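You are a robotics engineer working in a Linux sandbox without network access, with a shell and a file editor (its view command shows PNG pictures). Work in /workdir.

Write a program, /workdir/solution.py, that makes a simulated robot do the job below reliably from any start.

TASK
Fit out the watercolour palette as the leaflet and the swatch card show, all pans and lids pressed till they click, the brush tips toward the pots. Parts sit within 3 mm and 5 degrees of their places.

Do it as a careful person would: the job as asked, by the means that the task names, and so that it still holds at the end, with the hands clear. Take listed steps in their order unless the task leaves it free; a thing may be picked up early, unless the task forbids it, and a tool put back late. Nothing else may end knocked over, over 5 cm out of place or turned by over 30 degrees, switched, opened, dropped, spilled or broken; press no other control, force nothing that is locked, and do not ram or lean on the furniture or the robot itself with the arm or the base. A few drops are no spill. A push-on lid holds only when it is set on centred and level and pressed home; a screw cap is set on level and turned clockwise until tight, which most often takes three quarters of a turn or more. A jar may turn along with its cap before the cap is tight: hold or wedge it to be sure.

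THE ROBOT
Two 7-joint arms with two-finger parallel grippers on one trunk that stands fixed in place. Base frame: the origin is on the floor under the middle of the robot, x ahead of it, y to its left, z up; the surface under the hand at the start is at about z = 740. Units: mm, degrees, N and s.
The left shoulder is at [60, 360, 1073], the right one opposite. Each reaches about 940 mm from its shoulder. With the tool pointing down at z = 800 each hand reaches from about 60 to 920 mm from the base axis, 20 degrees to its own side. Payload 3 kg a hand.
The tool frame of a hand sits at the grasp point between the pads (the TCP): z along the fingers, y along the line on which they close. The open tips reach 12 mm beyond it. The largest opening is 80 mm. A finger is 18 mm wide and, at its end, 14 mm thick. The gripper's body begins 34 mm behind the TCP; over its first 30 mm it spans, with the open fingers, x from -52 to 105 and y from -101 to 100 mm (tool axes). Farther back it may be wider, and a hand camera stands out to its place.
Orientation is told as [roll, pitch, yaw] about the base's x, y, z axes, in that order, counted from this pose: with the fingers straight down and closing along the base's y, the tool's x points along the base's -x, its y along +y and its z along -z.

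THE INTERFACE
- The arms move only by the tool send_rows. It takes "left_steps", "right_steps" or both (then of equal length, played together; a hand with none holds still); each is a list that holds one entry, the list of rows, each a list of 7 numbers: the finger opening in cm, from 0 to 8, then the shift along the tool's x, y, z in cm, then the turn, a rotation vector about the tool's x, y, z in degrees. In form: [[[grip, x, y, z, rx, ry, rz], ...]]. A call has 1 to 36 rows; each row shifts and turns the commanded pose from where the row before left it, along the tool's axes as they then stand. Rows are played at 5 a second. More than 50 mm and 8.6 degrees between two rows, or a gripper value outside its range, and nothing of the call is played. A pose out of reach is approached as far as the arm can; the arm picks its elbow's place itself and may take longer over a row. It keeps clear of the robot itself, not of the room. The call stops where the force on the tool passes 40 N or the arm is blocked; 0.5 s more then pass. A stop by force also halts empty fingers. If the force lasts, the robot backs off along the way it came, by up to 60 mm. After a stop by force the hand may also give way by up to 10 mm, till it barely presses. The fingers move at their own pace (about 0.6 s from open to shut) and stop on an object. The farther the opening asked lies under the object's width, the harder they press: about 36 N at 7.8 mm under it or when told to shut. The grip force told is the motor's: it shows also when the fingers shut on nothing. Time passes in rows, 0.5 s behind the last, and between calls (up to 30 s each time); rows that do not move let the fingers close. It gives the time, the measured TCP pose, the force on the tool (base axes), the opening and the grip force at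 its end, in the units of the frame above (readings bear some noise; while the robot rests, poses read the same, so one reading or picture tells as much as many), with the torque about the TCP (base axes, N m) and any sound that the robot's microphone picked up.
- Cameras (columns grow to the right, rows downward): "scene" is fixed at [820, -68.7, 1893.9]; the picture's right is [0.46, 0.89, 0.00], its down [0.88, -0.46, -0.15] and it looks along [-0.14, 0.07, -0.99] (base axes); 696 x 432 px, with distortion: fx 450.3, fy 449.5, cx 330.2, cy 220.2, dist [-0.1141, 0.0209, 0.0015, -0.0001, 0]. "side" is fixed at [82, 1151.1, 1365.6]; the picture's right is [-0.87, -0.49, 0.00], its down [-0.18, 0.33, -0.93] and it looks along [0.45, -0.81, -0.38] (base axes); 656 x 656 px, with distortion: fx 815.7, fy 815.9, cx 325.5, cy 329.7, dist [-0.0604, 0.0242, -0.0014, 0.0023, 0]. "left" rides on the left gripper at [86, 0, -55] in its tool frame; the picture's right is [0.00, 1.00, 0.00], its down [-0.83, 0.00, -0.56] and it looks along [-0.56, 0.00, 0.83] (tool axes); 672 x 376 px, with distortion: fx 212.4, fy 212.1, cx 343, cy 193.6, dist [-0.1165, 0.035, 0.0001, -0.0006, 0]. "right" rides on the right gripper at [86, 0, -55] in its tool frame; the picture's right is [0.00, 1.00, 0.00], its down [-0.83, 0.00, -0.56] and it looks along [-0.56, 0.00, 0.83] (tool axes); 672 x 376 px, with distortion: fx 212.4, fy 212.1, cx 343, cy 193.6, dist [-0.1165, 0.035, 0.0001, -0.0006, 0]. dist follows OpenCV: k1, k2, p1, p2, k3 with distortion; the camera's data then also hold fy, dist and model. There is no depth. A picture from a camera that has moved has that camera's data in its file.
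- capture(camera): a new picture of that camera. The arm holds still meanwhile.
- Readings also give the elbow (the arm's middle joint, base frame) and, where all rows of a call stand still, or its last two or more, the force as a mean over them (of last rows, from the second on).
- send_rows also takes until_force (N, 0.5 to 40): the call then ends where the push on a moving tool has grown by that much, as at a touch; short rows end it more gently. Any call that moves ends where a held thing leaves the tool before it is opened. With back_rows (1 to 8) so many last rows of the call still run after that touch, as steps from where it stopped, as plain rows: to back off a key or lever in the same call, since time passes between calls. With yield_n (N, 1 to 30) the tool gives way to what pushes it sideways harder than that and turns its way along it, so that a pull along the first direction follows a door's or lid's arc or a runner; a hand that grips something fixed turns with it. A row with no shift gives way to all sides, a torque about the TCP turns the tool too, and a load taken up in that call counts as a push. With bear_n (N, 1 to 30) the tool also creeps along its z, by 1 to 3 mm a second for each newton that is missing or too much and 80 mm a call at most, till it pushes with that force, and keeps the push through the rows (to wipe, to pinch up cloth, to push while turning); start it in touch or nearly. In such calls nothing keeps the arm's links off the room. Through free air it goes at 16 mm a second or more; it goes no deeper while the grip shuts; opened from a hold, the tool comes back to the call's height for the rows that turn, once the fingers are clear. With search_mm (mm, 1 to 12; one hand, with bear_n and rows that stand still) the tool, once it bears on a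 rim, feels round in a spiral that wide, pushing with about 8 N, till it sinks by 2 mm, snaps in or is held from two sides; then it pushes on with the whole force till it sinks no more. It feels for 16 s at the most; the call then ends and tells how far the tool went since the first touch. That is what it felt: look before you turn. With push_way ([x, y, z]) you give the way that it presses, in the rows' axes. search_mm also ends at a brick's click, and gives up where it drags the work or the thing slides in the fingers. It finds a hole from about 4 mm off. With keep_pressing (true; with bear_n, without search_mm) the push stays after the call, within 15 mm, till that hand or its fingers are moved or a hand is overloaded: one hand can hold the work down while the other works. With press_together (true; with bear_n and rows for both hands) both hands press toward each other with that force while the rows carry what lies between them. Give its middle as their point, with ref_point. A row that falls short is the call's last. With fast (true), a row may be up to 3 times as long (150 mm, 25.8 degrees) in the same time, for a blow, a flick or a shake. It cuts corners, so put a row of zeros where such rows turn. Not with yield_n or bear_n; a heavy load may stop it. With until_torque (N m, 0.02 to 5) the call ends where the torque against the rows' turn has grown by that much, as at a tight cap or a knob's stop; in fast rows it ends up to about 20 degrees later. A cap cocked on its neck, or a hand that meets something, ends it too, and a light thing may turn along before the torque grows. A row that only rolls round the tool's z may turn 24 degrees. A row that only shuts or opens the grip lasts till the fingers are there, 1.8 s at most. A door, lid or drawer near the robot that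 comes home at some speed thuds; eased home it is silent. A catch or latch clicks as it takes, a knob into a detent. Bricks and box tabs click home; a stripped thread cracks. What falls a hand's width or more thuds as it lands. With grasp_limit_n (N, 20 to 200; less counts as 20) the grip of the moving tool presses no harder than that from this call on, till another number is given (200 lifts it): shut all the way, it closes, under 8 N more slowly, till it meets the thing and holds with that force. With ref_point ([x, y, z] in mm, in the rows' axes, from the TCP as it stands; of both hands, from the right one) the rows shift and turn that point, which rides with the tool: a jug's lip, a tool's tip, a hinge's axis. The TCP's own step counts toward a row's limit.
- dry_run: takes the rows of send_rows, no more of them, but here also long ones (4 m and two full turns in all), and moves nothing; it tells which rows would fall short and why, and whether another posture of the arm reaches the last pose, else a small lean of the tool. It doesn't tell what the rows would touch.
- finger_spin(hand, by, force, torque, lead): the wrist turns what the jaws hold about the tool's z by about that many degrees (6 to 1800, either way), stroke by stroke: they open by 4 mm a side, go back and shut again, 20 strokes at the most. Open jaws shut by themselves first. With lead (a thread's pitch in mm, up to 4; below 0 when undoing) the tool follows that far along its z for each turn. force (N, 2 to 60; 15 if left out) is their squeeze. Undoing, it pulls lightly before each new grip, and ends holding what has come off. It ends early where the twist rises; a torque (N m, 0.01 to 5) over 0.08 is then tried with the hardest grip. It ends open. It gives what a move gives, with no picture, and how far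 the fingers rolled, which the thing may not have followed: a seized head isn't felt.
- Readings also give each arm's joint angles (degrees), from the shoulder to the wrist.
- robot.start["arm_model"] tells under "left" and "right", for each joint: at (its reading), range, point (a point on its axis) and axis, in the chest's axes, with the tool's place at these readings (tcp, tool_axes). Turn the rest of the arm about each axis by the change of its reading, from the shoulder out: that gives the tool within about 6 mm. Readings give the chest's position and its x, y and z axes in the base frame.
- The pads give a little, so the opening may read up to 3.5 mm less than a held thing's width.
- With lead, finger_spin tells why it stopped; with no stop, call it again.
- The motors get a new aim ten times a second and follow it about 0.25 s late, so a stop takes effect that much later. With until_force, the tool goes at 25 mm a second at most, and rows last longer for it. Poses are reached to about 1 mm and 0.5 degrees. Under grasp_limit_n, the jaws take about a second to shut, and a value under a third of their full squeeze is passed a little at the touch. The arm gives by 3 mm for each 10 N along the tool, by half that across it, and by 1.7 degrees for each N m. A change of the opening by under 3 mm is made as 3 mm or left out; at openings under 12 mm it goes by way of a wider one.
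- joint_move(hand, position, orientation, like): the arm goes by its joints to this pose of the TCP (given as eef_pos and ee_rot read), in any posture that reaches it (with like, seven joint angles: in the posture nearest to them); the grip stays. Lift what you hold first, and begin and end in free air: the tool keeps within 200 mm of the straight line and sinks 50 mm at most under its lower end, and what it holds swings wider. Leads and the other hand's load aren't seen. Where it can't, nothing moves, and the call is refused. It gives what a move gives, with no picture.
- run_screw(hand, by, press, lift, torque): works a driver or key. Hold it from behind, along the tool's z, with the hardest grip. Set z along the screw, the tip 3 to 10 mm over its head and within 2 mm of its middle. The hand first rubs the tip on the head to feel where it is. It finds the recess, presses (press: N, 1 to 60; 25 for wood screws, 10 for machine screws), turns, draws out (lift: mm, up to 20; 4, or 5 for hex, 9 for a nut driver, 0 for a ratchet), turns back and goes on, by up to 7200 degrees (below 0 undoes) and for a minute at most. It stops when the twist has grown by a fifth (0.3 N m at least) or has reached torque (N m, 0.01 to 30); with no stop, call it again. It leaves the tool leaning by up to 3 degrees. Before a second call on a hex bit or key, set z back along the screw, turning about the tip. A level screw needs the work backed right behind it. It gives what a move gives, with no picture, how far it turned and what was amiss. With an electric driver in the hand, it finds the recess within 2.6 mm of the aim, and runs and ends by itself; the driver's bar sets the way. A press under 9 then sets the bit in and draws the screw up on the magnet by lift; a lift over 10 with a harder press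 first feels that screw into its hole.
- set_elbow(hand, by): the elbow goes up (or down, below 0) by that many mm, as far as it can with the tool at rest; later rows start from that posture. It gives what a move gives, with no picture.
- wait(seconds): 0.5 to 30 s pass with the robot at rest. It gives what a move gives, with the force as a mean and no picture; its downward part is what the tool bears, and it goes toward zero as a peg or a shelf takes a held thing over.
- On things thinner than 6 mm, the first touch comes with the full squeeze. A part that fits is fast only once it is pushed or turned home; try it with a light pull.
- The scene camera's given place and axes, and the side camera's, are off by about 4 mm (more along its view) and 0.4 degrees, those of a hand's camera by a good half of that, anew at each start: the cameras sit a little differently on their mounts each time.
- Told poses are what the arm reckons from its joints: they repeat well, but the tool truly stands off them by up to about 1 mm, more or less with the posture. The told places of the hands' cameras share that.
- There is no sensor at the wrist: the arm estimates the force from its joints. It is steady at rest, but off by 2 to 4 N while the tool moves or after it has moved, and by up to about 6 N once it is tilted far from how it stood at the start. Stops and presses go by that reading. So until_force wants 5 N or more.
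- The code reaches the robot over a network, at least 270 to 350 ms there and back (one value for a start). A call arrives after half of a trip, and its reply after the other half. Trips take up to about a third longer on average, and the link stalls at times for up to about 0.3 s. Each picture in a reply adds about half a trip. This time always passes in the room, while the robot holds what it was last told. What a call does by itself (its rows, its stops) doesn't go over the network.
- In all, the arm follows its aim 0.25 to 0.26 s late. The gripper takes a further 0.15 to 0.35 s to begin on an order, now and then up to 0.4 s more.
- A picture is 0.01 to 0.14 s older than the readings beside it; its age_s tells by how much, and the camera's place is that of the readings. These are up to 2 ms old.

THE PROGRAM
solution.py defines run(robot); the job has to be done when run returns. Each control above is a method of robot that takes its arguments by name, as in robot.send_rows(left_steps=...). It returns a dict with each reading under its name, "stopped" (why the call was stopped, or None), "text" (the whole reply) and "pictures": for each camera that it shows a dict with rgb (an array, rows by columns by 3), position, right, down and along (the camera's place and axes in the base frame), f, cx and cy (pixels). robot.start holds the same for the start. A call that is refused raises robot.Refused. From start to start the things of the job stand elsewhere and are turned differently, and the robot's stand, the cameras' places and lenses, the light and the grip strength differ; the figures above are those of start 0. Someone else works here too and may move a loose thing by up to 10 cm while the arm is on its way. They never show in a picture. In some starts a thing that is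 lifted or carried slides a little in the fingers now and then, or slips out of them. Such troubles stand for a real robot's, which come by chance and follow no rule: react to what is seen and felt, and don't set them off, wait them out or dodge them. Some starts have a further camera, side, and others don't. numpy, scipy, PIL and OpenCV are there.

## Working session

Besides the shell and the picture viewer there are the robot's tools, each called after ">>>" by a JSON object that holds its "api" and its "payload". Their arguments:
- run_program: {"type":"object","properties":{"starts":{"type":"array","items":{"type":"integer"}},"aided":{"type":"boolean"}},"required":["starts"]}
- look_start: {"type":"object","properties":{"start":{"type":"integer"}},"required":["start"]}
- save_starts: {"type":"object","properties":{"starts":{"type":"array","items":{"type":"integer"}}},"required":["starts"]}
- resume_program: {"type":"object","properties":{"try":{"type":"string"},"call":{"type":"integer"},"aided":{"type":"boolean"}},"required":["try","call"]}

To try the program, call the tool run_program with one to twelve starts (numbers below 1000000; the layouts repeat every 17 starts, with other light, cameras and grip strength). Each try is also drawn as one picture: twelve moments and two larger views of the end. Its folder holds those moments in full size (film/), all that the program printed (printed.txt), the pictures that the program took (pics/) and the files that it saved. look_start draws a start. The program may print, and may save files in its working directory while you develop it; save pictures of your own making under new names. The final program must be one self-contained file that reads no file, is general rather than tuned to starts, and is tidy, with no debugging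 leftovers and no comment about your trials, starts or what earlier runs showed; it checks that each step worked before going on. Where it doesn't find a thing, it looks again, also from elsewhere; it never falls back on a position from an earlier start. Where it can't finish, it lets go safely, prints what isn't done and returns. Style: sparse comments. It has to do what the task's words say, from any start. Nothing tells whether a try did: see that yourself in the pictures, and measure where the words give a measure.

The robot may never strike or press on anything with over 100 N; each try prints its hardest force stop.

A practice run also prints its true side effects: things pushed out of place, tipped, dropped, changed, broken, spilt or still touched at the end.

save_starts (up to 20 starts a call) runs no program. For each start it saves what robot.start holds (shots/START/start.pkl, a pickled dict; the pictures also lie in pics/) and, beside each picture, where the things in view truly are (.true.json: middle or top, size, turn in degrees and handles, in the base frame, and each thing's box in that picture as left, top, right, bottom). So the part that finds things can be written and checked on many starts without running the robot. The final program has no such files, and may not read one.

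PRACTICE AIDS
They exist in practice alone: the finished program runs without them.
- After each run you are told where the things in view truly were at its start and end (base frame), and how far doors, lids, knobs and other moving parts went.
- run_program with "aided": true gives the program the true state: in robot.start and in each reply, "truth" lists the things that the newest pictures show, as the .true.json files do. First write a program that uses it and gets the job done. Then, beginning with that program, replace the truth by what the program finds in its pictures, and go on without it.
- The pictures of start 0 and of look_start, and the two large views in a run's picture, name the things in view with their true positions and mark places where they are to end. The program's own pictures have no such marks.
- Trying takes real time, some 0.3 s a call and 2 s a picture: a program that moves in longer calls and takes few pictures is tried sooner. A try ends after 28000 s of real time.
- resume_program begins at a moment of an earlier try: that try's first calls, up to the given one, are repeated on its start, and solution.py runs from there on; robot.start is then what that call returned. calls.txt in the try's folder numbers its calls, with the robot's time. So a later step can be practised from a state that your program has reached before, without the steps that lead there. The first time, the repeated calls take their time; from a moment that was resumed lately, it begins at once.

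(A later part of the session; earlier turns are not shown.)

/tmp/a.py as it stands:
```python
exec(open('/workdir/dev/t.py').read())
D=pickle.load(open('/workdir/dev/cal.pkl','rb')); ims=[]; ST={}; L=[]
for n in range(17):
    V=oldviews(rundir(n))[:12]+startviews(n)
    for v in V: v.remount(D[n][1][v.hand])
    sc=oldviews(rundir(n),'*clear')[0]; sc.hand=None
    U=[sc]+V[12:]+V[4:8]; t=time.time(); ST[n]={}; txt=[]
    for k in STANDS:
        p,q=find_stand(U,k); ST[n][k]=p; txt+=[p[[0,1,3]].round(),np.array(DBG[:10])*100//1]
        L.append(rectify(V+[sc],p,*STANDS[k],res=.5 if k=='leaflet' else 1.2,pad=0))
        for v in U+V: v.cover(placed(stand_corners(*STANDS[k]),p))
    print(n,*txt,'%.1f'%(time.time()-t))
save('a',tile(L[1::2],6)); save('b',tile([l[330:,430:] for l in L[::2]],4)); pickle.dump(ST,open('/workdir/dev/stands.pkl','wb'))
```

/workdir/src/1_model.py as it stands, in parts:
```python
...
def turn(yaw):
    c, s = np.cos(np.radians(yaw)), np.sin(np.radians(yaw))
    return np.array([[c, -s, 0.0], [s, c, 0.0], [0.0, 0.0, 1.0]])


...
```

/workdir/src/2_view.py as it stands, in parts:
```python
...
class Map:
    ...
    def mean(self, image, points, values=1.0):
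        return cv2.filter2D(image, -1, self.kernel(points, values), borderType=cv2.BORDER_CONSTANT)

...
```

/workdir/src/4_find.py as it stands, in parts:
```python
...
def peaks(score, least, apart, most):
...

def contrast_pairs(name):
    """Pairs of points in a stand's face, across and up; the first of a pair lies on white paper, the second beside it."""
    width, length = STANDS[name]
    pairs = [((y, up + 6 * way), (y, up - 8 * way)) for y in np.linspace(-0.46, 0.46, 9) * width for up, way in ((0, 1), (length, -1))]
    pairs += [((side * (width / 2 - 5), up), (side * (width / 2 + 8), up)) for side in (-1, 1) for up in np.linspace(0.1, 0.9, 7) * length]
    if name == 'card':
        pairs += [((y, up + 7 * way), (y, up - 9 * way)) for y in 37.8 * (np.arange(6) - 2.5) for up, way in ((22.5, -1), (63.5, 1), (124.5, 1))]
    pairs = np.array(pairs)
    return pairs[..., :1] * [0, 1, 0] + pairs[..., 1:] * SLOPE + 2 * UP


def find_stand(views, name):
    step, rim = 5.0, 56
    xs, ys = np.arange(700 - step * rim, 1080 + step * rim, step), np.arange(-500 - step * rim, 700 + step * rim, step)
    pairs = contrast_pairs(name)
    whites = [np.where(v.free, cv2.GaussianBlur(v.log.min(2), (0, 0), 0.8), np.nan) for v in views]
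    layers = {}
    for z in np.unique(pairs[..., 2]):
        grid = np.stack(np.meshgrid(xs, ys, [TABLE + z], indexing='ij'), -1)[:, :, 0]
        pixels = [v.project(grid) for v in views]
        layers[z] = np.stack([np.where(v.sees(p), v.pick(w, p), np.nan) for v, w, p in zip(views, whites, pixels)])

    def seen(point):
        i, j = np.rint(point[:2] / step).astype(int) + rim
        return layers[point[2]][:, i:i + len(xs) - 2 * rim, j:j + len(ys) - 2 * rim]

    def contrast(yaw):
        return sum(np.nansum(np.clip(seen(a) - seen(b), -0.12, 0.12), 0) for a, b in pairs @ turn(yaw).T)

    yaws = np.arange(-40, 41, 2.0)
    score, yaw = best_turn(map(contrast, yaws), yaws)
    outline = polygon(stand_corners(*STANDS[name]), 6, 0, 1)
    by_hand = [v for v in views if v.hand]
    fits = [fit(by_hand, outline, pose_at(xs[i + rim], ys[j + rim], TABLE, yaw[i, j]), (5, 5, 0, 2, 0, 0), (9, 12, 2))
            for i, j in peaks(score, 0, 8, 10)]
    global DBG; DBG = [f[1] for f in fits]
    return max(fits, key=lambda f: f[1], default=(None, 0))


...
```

View /workdir/v/a.png

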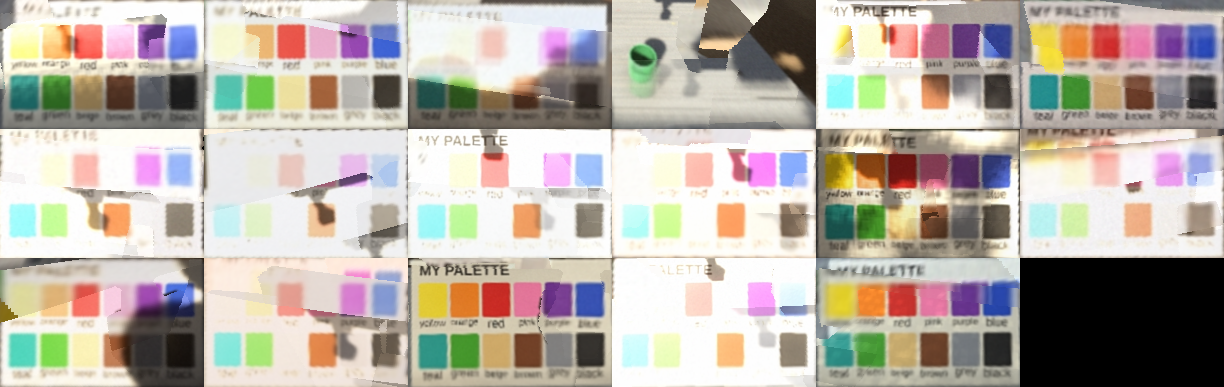

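View /workdir/v/b.png

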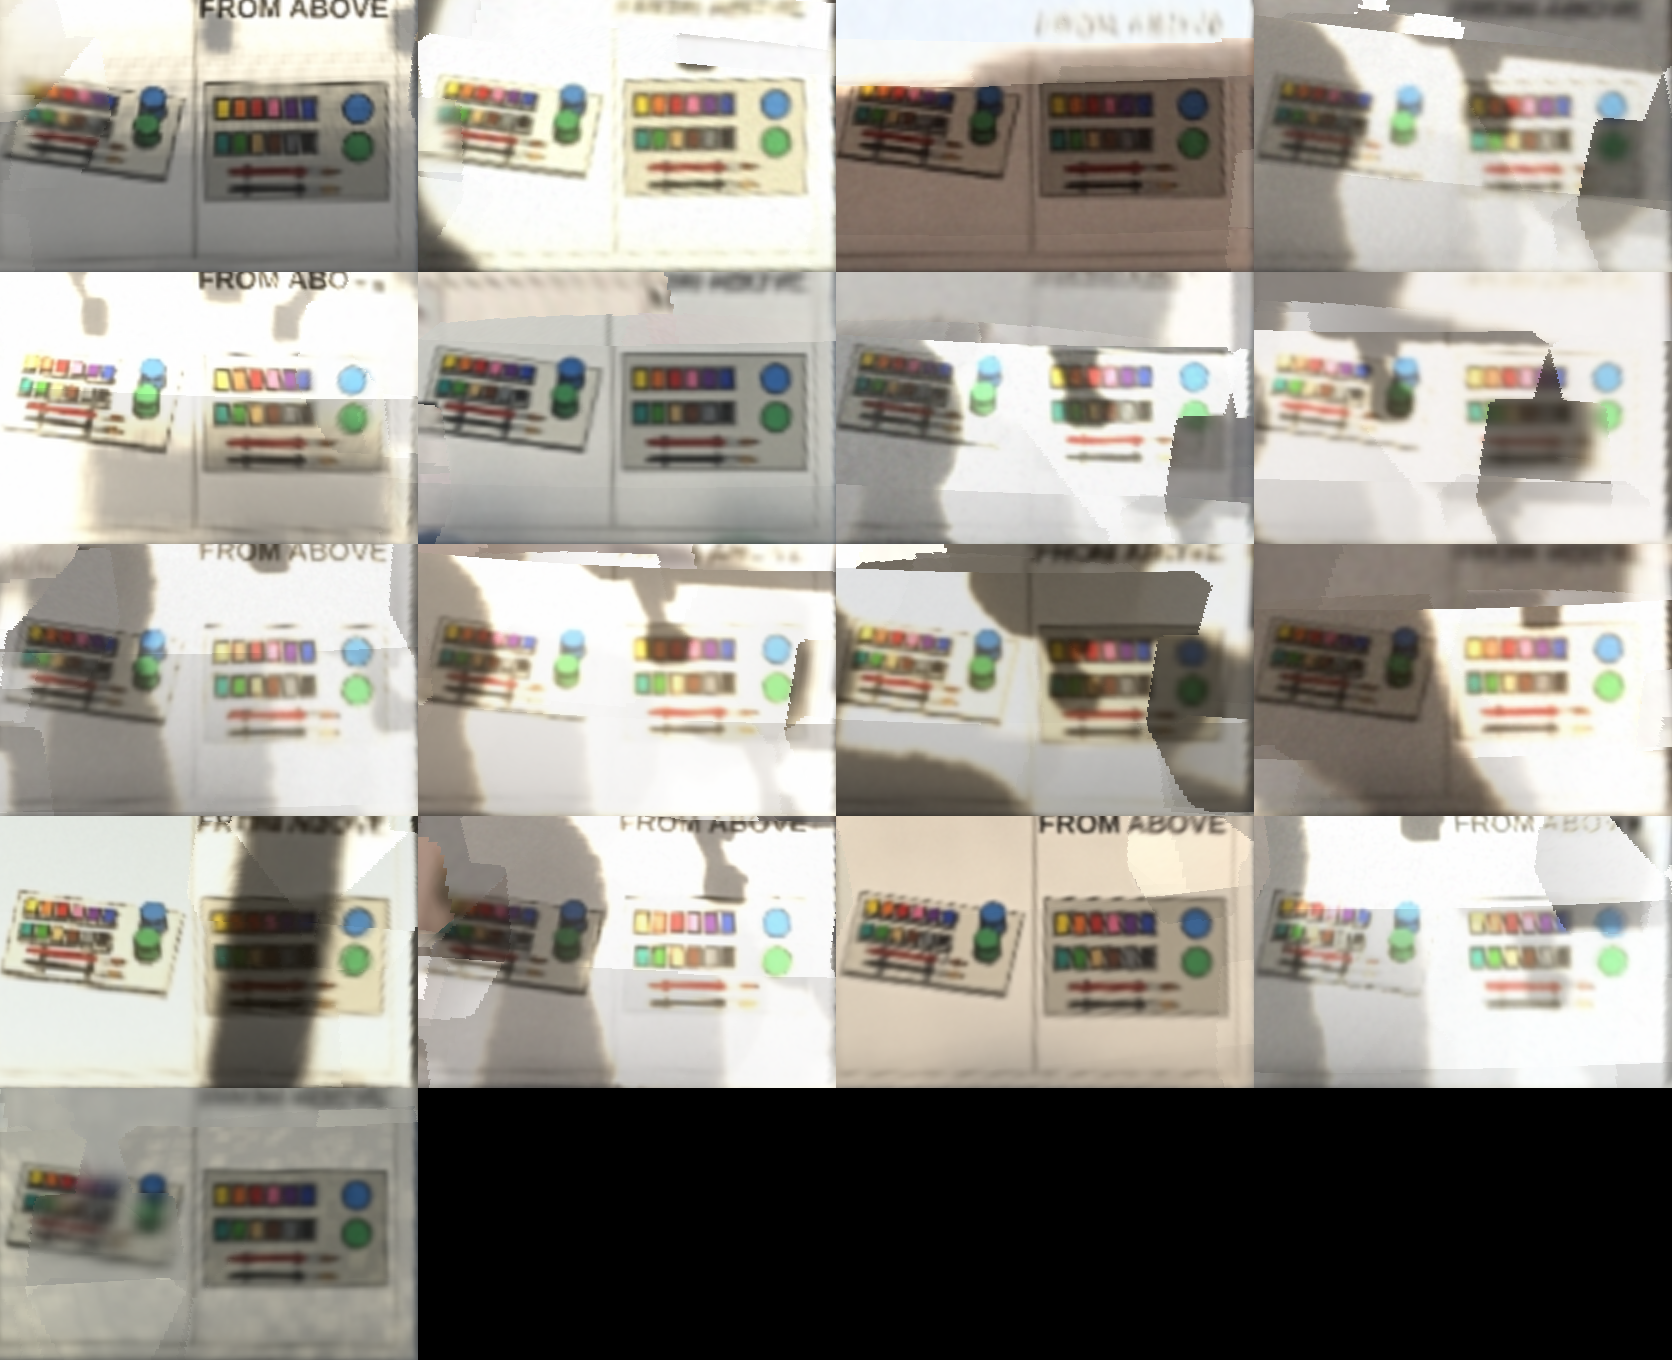

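```bash
cd /workdir
python - <<'E'
s=open('/workdir/src/4_find.py').read()
a=s.index('def contrast_pairs'); b=s.index('def find_stand')
s=s[:a]+'''def contrast_pairs(name):
    """Pairs of points in a stand's face, the first paler than the second: those above each other, those side by side."""
    width, length = STANDS[name]
    above = [((y, up + 6 * way), (y, up - 8 * way)) for y in np.linspace(-0.46, 0.46, 9) * width for up, way in ((0, 1), (length, -1))]
    beside = [((s * (width / 2 - 5), up), (s * (width / 2 + 8), up)) for s in (-1, 1) for up in np.linspace(0.1, 0.9, 6) * length]
    if name == 'card':
        swatches = {c: (37.8 * (2.5 - i % 6), 104 - 61 * (i // 6)) for i, c in enumerate(COLOURS)}
        above += [((y, up + 27 * way), (y, up + 12 * way)) for y, up in swatches.values() for way in (-1, 1)]
        beside += 2 * [(swatches[a], swatches[b]) for a, b in (('pink', 'red'), ('pink', 'purple'), ('beige', 'green'),
                                                              ('beige', 'brown'), ('grey', 'brown'), ('grey', 'black'))]
    return [pairs[..., :1] * [0, 1, 0] + pairs[..., 1:] * SLOPE + 2 * UP for pairs in (np.array(above), np.array(beside))]


'''+s[b:]
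s=s.replace("    pairs = contrast_pairs(name)\n","    groups = contrast_pairs(name)\n").replace("np.unique(pairs[..., 2])","np.unique(np.vstack(groups)[..., 2])")
s=s.replace("""        return sum(np.nansum(np.clip(seen(a) - seen(b), -0.12, 0.12), 0) for a, b in pairs @ turn(yaw).T)
""","""        means = [np.mean([np.nansum(np.clip(seen(a) - seen(b), -0.12, 0.12), 0) for a, b in pairs @ turn(yaw).T], 0) for pairs in groups]
        return np.min(means, 0) + np.mean(means, 0) / 2
""")
s=s.replace("peaks(score, 0, 8, 10)","peaks(score, 0, 8, 6)")
open('/workdir/src/4_find.py','w').write(s)
E
python /tmp/a.py
```

```text
0 [806.  -2.  -1.] [65. 11. 22. 25. 17. 23.] [834. 369.  -8.] [62. 46. 32. 32. 47. 26.] 3.8
1 [853. -13.  10.] [71. 23. 10. 14. 19. 11.] [847. 409.  19.] [80. 22.  9. 21.  5. 25.] 3.5
2 [906. -36.  -1.] [63. 32. 13. 32.  7. 44.] [992. 329.  16.] [72. 42.  8. 33. 11. 13.] 3.4
3 [835. -64.  11.] [58. 12. 16. 14. 11.  9.] [869. 428. -28.] [50.  9. 13. 16.  9. 14.] 3.7
4 [793. -54.   4.] [54. 26. 14. 19. 45. 36.] [798. 383.   0.] [67. 22. 31. 10. 16. 15.] 3.6
5 [872. -15.   1.] [70. 18. 23. 17. 14.  9.] [975. 343.  19.] [88. 66. 43.  7.  8.  9.] 3.6
6 [869. -62.   4.] [51. 17. 18. 13. 12. 14.] [915. 307.  10.] [52.  9. 12. 14. 13.  6.] 3.4
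7 [ 866. -113.    3.] [63.  6. 22. 14. 12. 36.] [911. 357. -24.] [76.  7. 13. 12.  7.  6.] 3.3
8 [784.   4.  -3.] [61. 30. 17. 28. 20. 16.] [784. 357.   4.] [65. 14. 11.  9. 12. 10.] 3.3
9 [836. -40.   5.] [56. 17. 14. 39. 18. 16.] [823. 396.   5.] [66. 12.  6. 11. 10. 24.] 3.2
10 [839. -61.   3.] [70. 22. 18. 11. 17. 12.] [843. 305.   4.] [72. 57. 40. 51. 13. 16.] 3.5
11 [885. -33.  -1.] [75. 26.  7. 18. 18. 13.] [916. 350. -17.] [70. 11. 14.  4. 10.  8.] 3.5
12 [ 775. -106.    4.] [69. 28. 17. 11. 17.  9.] [860. 321. -30.] [68. 48. 46. 14.  8. 10.] 4.0
13 [810.  -4.   4.] [48. 20. 19. 12. 10. 19.] [901. 359.  16.] [68. 10. 12.  8. 10.  9.] 4.3
14 [796. -41.  -9.] [54.  7. 34. 21. 15. 40.] [811. 341.   3.] [71. 40. 44. 39. 11. 10.] 4.1
15 [776. -47.  -1.] [52. 13. 14.  9. 12. 26.] [765. 393.  -2.] [46.  5. 10.  1.  7. 11.] 4.1
16 [862.  56.  -2.] [75. 24. 22. 17. 11. 20.] [868. 431.  12.] [81. 40. 65. 10. 11. 18.] 4.0
```

```bash
cd /workdir; ls; ls src dev runs; cat src/1_model.py
```

```text
dev
pics
runs
shots
solution.py
src
start0
v
dev:
base.py
cal.pkl
col.pkl
e1.py
e2.py
e3.py
e4.py
e5.py
g1.py
g2.py
g3.py
g4.py
geo.py
leaf.pkl
stands.pkl
t.py
tone.pkl
truth.pkl
util.py
x0.pkl
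x1.pkl

runs:
002_start0
003_start0
003_start1
003_start2
004_start3
004_start4
004_start5
004_start6
004_start7
004_start8
004_start9
005_start10
005_start11
005_start12
005_start13
005_start14
005_start15
005_start16
006_start0
007_start0
008_start0
009_start0

src:
1_model.py
2_view.py
3_fit.py
4_find.py
"""Fits out the watercolour palette: pans row by row, pots, lids, brushes.

Millimetres and degrees in the base frame. A pose is x, y, z of a thing's foot, its yaw and its tilt about x and y.
The palette's own axes are u (toward the pots) and v (toward the back row).
"""
import cv2
import numpy as np
from scipy.optimize import linear_sum_assignment
from scipy.spatial.transform import Rotation

TABLE = 740.0
HANDS = ('left', 'right')
DOWN = np.diag([-1.0, 1.0, -1.0])
UP = np.array([0.0, 0.0, 1.0])

# The order of the swatch card, as the leaflet lays it out.
COLOURS = ('yellow', 'orange', 'red', 'pink', 'purple', 'blue', 'teal', 'green', 'beige', 'brown', 'grey', 'black')
WELLS = {c: (-116.0 + 27.0 * (i % 6), 52.5 - 54.0 * (i // 6)) for i, c in enumerate(COLOURS)}
RINGS = {'blue': (97.0, 52.4), 'green': (97.0, -7.6)}
CLIPS = {'red': (-37.0, -46.6), 'black': (-37.0, -74.6)}
PLATE, WALL, RING, CLIP = 12.0, 15.6, 19.0, 25.5
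STANDS = {'leaflet': (424.0, 301.0), 'card': (244.0, 154.0)}
SLOPE = np.array([np.sin(0.5), 0.0, np.cos(0.5)])


def turn(yaw):
    c, s = np.cos(np.radians(yaw)), np.sin(np.radians(yaw))
    return np.array([[c, -s, 0.0], [s, c, 0.0], [0.0, 0.0, 1.0]])


def rotation(vector):
    return cv2.Rodrigues(np.radians(np.asarray(vector, float)))[0]


def tool_axes(yaw, lean=0.0):
    """Lean tips the fingers away from the camera's side, about the line on which they close."""
    return turn(yaw) @ rotation([0, -lean, 0]) @ DOWN


def wrap(angle, period=360.0):
    return (angle + period / 2) % period - period / 2


def pose_at(x, y, z=TABLE, yaw=0.0):
    return np.array([x, y, z, yaw, 0.0, 0.0])


def axes_of(pose):
    return rotation([pose[4], pose[5], 0]) @ turn(pose[3])


def placed(points, pose):
    return np.asarray(points, float) @ axes_of(pose).T + pose[:3]


def box(xs, ys, zs):
    return np.array([(x, y, z) for x in xs for y in ys for z in zs], float)


def edge(start, end, spacing, facing=0, bright=0):
    """Rows of an outline: point, tangent, the side from which it shows (1 outer, -1 inner), its brighter side (1 inner)."""
    start, end = np.array(start, float), np.array(end, float)
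    length = np.linalg.norm(end - start)
    way = (end - start) / length
    along = np.linspace(0.07 * length, 0.93 * length, max(2, round(length / spacing)))
    return np.array([(*(start + way * t), *way, facing, bright) for t in along])


def polygon(corners, spacing, facing=0, bright=0):
    return np.vstack([edge(corners[i - 1], corners[i], spacing, facing, bright) for i in range(len(corners))])


def rectangle(x, y, z, width, length, spacing, facing=0, bright=0):
    return polygon([(x + i * width / 2, y + j * length / 2, z) for i, j in ((-1, -1), (1, -1), (1, 1), (-1, 1))], spacing, facing, bright)


def circle(x, y, z, radius, count, facing=0, bright=0):
    angles = np.arange(count) * 2 * np.pi / count
    return np.array([(x + radius * c, y + radius * s, z, -s, c, 0, facing, bright) for c, s in zip(np.cos(angles), np.sin(angles))])


def palette_outline():
    rows = [rectangle(0, 0, PLATE, 285, 180, 3, 0, 1)]
    for v in (52.5, -1.5):
        rows += [rectangle(-48.5, v, WALL, 165.3, 37.4, 4, -1, -1), rectangle(-48.5, v, PLATE, 165.3, 37.4, 4, 1, -1)]
    for u, v in WELLS.values():
        rows += [rectangle(u, v, WALL, 21.1, 31.2, 4, 1, 1), rectangle(u, v, PLATE, 21.1, 31.2, 4, -1, 1)]
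    for u, v in RINGS.values():
        rows += [circle(u, v, RING, 24, 40, -1, -1), circle(u, v, PLATE, 24, 40, 1, -1),
                 circle(u, v, RING, 20.6, 40, 1, 1), circle(u, v, PLATE, 20.6, 40, -1, 1)]
    return np.vstack(rows)


def brush_outline():
    """About the point midway between its two supports, with the tip toward x."""
    rows = []
    for s in (-1, 1):
        side = [(-72, 2.5 * s, 5), (-58, 5 * s, 5), (53, 5 * s, 5), (78, 4.3 * s, 5), (88, 4.8 * s, 5), (105, 0.5 * s, 5)]
        rows += [edge(a, b, 3) for a, b in zip(side, side[1:])]
    rows += [edge((x, -half, z), (x, half, z), 0.4) for x, half, z in ((-72.4, 2, 5), (53.6, 3, 9.6), (78.5, 2.5, 9))]
    return np.vstack(rows)


def stand_corners(width, length):
    return np.array([(0, side * width / 2, 2) + SLOPE * up * length for side, up in ((1, 0), (-1, 0), (-1, 1), (1, 1))])


OUTLINES = {
    'palette': palette_outline(),
    'pan': np.vstack([rectangle(0, 0, 12, 18, 28.1, 1.2, -1), rectangle(0, 0, 9.8, 18, 28.1, 1.2, 1), rectangle(0, 0, 0, 19, 29, 2.5, 1)]),
    'pot': np.vstack([circle(0, 0, 38.2, 20, 80, -1), circle(0, 0, 38.2, 18.2, 80, 1), circle(0, 0, 0, 19.6, 30, 1)]),
    'lid': np.vstack([circle(0, 0, 12.5, 22.3, 90), circle(0, 0, 0, 21.7, 50, 1)]),
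    'brush': brush_outline(),
}
```

```bash
cd /workdir; cat src/2_view.py src/3_fit.py
```

```text
def finger_hulls(opening):
    hulls = [box((-50, 32), (-105, 105), (-60, -37))]
    for s in (-1, 1):
        y = s * opening / 2
        hulls.append(box((-10, 10), (y - s, y + 15 * s), (-6, 13.5)))
        hulls.append(np.vstack([box((-10, 10), (y + 6 * s, y + 16 * s), (0,)), box((-12, 12), (y + 10 * s, y + 28 * s), (-22,))]))
        hulls.append(box((-12, 12), (y + 4 * s, y + 28 * s), (-45, -22)))
    return hulls


class View:
    """A picture with its camera; mount is a shift and a turn in the camera's axes, and a shift of the whole arm."""

    def __init__(self, picture, mount, hand=None, tool=None, opening=80.0):
        self.rgb = np.asarray(picture['rgb'])[..., :3]
        self.image = cv2.GaussianBlur(self.rgb.astype(np.float32), (0, 0), 0.5)
        self.log = np.log(self.image + 14)
        self.focal = np.array([picture['f'], picture.get('fy', picture['f'])])
        self.centre = np.array([picture['cx'], picture['cy']])
        self.dist = np.asarray(picture.get('dist', np.zeros(5)), float)
        left, _, right = np.linalg.svd(np.array([picture['right'], picture['down'], picture['along']]).T)
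        self.told = np.asarray(picture['position'], float), left @ right
        self.hand, self.tool = hand, tool
        self.remount(mount)
        self.free = np.zeros(self.rgb.shape[:2], np.uint8)
        self.free[2:-2, 2:-2] = 1
        if tool is not None:
            for hull in finger_hulls(opening):
                self.cover(hull @ tool[1].T + tool[0], 3)

    def remount(self, mount):
        origin, axes = self.told
        self.origin, self.axes = origin + axes @ mount[:3] + mount[6:], axes @ rotation(mount[3:6])

    def project(self, points):
        d = (points - self.origin) @ self.axes
        depth = np.maximum(d[..., 2], 0.3 * np.hypot(d[..., 0], d[..., 1]) + 1e-6)
        x, y = d[..., 0] / depth, d[..., 1] / depth
        k1, k2, p1, p2, k3 = self.dist
        r2 = x * x + y * y
        scale = 1 + r2 * (k1 + r2 * (k2 + r2 * k3))
        u = x * scale + 2 * p1 * x * y + p2 * (r2 + 2 * x * x)
        v = y * scale + p1 * (r2 + 2 * y * y) + 2 * p2 * x * y
        return np.stack([u, v], -1) * self.focal + self.centre

    def cover(self, corners, margin=2):
        """Leaves out the pixels behind a convex body."""
        blend = np.linspace(0, 1, 7)[:, None, None, None]
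        points = (corners[:, None] * blend + corners[None] * (1 - blend)).reshape(-1, 3)
        points = points[(points - self.origin) @ self.axes[:, 2] > 5]
        if len(points) > 2:
            outline = cv2.convexHull(np.clip(self.project(points), -3000, 3000).round().astype(np.int32))
            cv2.fillConvexPoly(self.free, outline, 0)
            cv2.polylines(self.free, [outline], True, 0, 2 * margin)

    def pick(self, image, pixels, mode=cv2.INTER_LINEAR):
        pixels = np.asarray(pixels, np.float32)
        if not pixels.size:
            return np.zeros(pixels.shape[:-1] + image.shape[2:], image.dtype)
        flat = pixels.reshape(-1, pixels.shape[-2], 2)
        out = cv2.remap(image, flat, None, mode, borderMode=cv2.BORDER_CONSTANT)
        return out.reshape(pixels.shape[:-1] + image.shape[2:])

    def sees(self, pixels):
        return self.pick(self.free, pixels, cv2.INTER_NEAREST) > 0

    def sharpness(self, points):
        """Pixels for each millimetre of a level surface, the poorer way."""
        d = points - self.origin
        reach = np.linalg.norm(d, axis=-1)
        return self.focal[0] * np.abs(d[..., 2]) / reach ** 2


class Map:
    """Top view, at one height, of a piece of the table: edges (their angle doubled) and colours of several views."""

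    def __init__(self, views, low, high, z, step=1.0):
        self.low, self.step = np.array(low[:2], float), step
        xs, ys = (np.arange(low[i], high[i], step, dtype=np.float32) for i in (0, 1))
        self.grid = np.stack([*np.meshgrid(xs, ys, indexing='ij'), np.full((len(xs), len(ys)), z, np.float32)], -1)
        shape = self.grid.shape[:2]
        self.edges, self.colour, self.weight = np.zeros(shape + (2,), np.float32), np.zeros(shape + (3,), np.float32), np.zeros(shape, np.float32)
        for view in views:
            self.add(view)
        self.edges /= self.weight[..., None] + 0.01
        self.colour /= self.weight[..., None] + 1e-6

    def add(self, view):
        coarse = self.grid[::8, ::8]
        rows, columns = np.nonzero(view.sees(view.project(coarse)) & (view.sharpness(coarse) > 0.25))
        if not len(rows):
            return
        part = np.s_[max(0, 8 * rows.min() - 8):8 * rows.max() + 9, max(0, 8 * columns.min() - 8):8 * columns.max() + 9]
        pixels = view.project(self.grid[part])
        weight = np.clip(view.sharpness(self.grid[part]) - 0.25, 0, 0.7) ** 2 * view.sees(pixels)
        weight = cv2.erode(weight.astype(np.float32), np.ones((3, 3), np.uint8))
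        image = cv2.GaussianBlur(view.pick(view.log, pixels), (0, 0), 0.7)
        gx, gy = cv2.Sobel(image, -1, 0, 1) / 8, cv2.Sobel(image, -1, 1, 0) / 8
        edges = np.stack([(gx * gx - gy * gy).mean(2), (2 * gx * gy).mean(2)], -1)
        edges /= np.linalg.norm(edges, axis=2, keepdims=True) + 0.04 ** 2
        self.edges[part] += edges * weight[..., None]
        self.colour[part] += image * weight[..., None]
        self.weight[part] += weight

    def kernel(self, points, values):
        cells = points[:, :2] / self.step
        half = int(np.abs(cells).max()) + 2
        kernel = np.zeros((2 * half + 1, 2 * half + 1), np.float32)
        base = np.floor(cells).astype(int)
        for corner in ((0, 0), (0, 1), (1, 0), (1, 1)):
            share = np.prod(1 - np.abs(cells - base - corner), axis=1)
            np.add.at(kernel, tuple((base + corner + half).T), values * share / len(points))
        return kernel

    def mean(self, image, points, values=1.0):
        return cv2.filter2D(image, -1, self.kernel(points, values), borderType=cv2.BORDER_CONSTANT)

    def support(self, points, tangents):
        """For each place of an outline, how well the edges run along it."""
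        doubled = 2 * np.arctan2(tangents[:, 1], tangents[:, 0])
        return -self.mean(self.edges[..., 0], points, np.cos(doubled)) - self.mean(self.edges[..., 1], points, np.sin(doubled))


class Trace:
    """How strong an edge one picture has at each offset across each visible point of an outline."""
    STEP = 0.25

    def __init__(self, view, outline, pose, reach):
        points, tangents = placed(outline[:, :3], pose), outline[:, 3:6] @ axes_of(pose).T
        rays = view.origin - points
        facing = outline[:, 6] * np.einsum('ij,ij->i', np.cross(tangents, axes_of(pose)[:, 2]), rays) / np.linalg.norm(rays, axis=1)
        pixels = view.project(points)
        ways = view.project(points + 0.2 * tangents) - pixels
        keep = view.sees(pixels) & ((outline[:, 6] == 0) | (facing > 0.08))
        self.view, self.outline, self.points, self.pixels = view, outline[keep], outline[keep, :3], pixels[keep]
        ways = ways[keep] / np.linalg.norm(ways[keep], axis=1, keepdims=True)
        self.normals = ways[:, ::-1] * [1, -1]
        self.offsets = np.arange(-reach, reach + 0.01, self.STEP)
        self.strength = np.zeros((len(ways), len(self.offsets)), np.float32)
        if len(ways):
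            across = self.pixels[:, None] + self.normals[:, None] * self.offsets[:, None]
            samples = [view.pick(view.image, across + ways[:, None] * k, cv2.INTER_CUBIC) for k in (-1.2, 0, 1.2)]
            profile = sum(samples) / 3
            slope = cv2.GaussianBlur(np.gradient(profile, self.STEP, axis=1), (7, 1), 1.3)
            slant = (samples[2] - samples[0]) / 2.4
            bright = self.outline[:, 7:8]
            strength = np.where(bright, bright * slope.mean(2), np.sqrt((slope ** 2).mean(2)))
            strength -= 0.5 * cv2.GaussianBlur(np.sqrt((slant ** 2).mean(2)), (7, 1), 1.5)
            self.strength = np.maximum(strength, 0) / (profile.mean((1, 2))[:, None] + 30) * view.sees(across)
        self.rows = np.arange(len(ways))

    def shifts(self, pose):
        return np.einsum('ij,ij->i', self.view.project(placed(self.points, pose)) - self.pixels, self.normals)

    def support(self, shifts):
        cells = np.clip(np.rint((shifts - self.offsets[0]) / self.STEP).astype(int), 0, len(self.offsets) - 1)
        strength = self.strength[self.rows, cells]
        return strength / (strength + 0.04)

    def nearest(self, shifts, width):
        """The offset of the likeliest edge for each point, and its weight."""
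        s = self.strength
        peak = np.zeros(s.shape, bool)
        peak[:, 1:-1] = (s[:, 1:-1] > s[:, :-2]) & (s[:, 1:-1] >= s[:, 2:]) & (s[:, :-2] > 0) & (s[:, 2:] > 0)
        likely = peak * s ** 2 / (s ** 2 + 0.025 ** 2) / (1 + ((self.offsets - shifts[:, None]) / width) ** 2) ** 2
        best = np.clip(likely.argmax(1), 1, len(self.offsets) - 2)
        before, at, after = (s[self.rows, best + k] for k in (-1, 0, 1))
        offsets = self.offsets[best] + self.STEP * np.clip((after - before) / (4 * at - 2 * before - 2 * after + 1e-9), -0.5, 0.5)
        return offsets, likely[self.rows, best]


def settle(traces, shifts, values, prior, spread, widest=2.5):
    """Robust least squares of the values that move the outlines; shifts(values) lists them for each trace."""
    free = np.flatnonzero(spread)
    base = shifts(values)
    slopes = np.stack([np.concatenate(shifts(values + 0.02 * np.eye(len(values))[i])) - np.concatenate(base) for i in free], 1) / 0.02
    splits = np.cumsum([len(b) for b in base])[:-1]
    base, change = np.concatenate(base), np.zeros(len(free))
    stiffness = 1 / np.asarray(spread, float)[free] ** 2
    for width in np.maximum(widest * 0.8 ** np.arange(7), 1.0):
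        found = [t.nearest(s, width) for t, s in zip(traces, np.split(base + slopes @ change, splits))]
        offsets, weights = (np.concatenate(part) for part in zip(*found))
        weighted = slopes.T * weights
        change = np.linalg.solve(weighted @ slopes + np.diag(stiffness), weighted @ (offsets - base) + stiffness * (prior - values)[free])
    values = values.copy()
    values[free] += change
    return values


def fit(views, outline, pose, spread, search=None):
    """The pose that lays an outline on the pictures' edges, and the share of it that they bear out, the poorer way.

    Spread tells how far each number of the pose may be off. Search is a range along the thing's x and y, and of its yaw,
    that is tried throughout.
    """
    pose = np.array(pose, float)
    if search:
        size = np.linalg.norm(outline[:, :2], axis=1).max()
        fine = max(0.7, max(search[:2]) / 12)
        steps = box(*(np.linspace(-r, r, 1 + 2 * int(np.ceil(r * k / fine))) for r, k in zip(search, (1, 1, np.radians(size)))))
        steps[:, :2] = steps[:, :2] @ turn(pose[3])[:2, :2].T
        score = np.zeros(len(steps))
        for view in views:
            pixels = view.focal[0] / np.linalg.norm(view.origin - pose[:3]) * (max(search[:2]) + np.radians(size * search[2]))
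            trace = Trace(view, outline[::1 + len(outline) // 300], pose, 3 + round(pixels))
            slopes = np.stack([trace.shifts(pose + np.eye(6)[i]) for i in (0, 1, 3)])
            score += trace.support(steps @ slopes).sum(1)
        pose[[0, 1, 3]] += steps[score.argmax()]
    prior = pose.copy()
    for _ in range(2):
        traces = [Trace(view, outline, pose, 4) for view in views]
        pose = settle(traces, lambda p: [t.shifts(p) for t in traces], pose, prior, spread)
    weights = np.concatenate([t.nearest(t.shifts(pose), 1.5)[1] for t in traces])
    lengthwise = np.abs(np.concatenate([t.outline[:, 4] for t in traces])) < 0.7
    return pose, min(float(weights[way].sum()) / max(way.sum(), 12) for way in (lengthwise, ~lengthwise))


def calibrate(views, palette):
    """Corrects each hand's camera mount and told place, so that all views agree on the palette."""
    values = np.concatenate([palette, np.zeros(18)])
    prior, spread = values.copy(), np.array([20, 20, 0, 5, 0, 0] + 2 * [0.6, 0.6, 1.0, 0.1, 0.1, 0.1, 0.3, 0.3, 0.15])

    def mounts(values):
        return dict(zip(HANDS, values[6:].reshape(2, 9)))

    def shifts(values):
        for trace in traces:
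            trace.view.remount(mounts(values)[trace.view.hand])
        return [trace.shifts(values[:6]) for trace in traces]

    plate = rectangle(0, 0, PLATE, 285, 180, 5, 0, 1)
    for outline, reach in ((plate, 10), (plate, 6), (OUTLINES['palette'], 4), (OUTLINES['palette'], 4)):
        traces = [Trace(view, outline, values[:6], reach) for view in views]
        values = settle(traces, shifts, values, prior, spread, 0.6 * reach)
        shifts(values)
    return values[:6], mounts(values)
```

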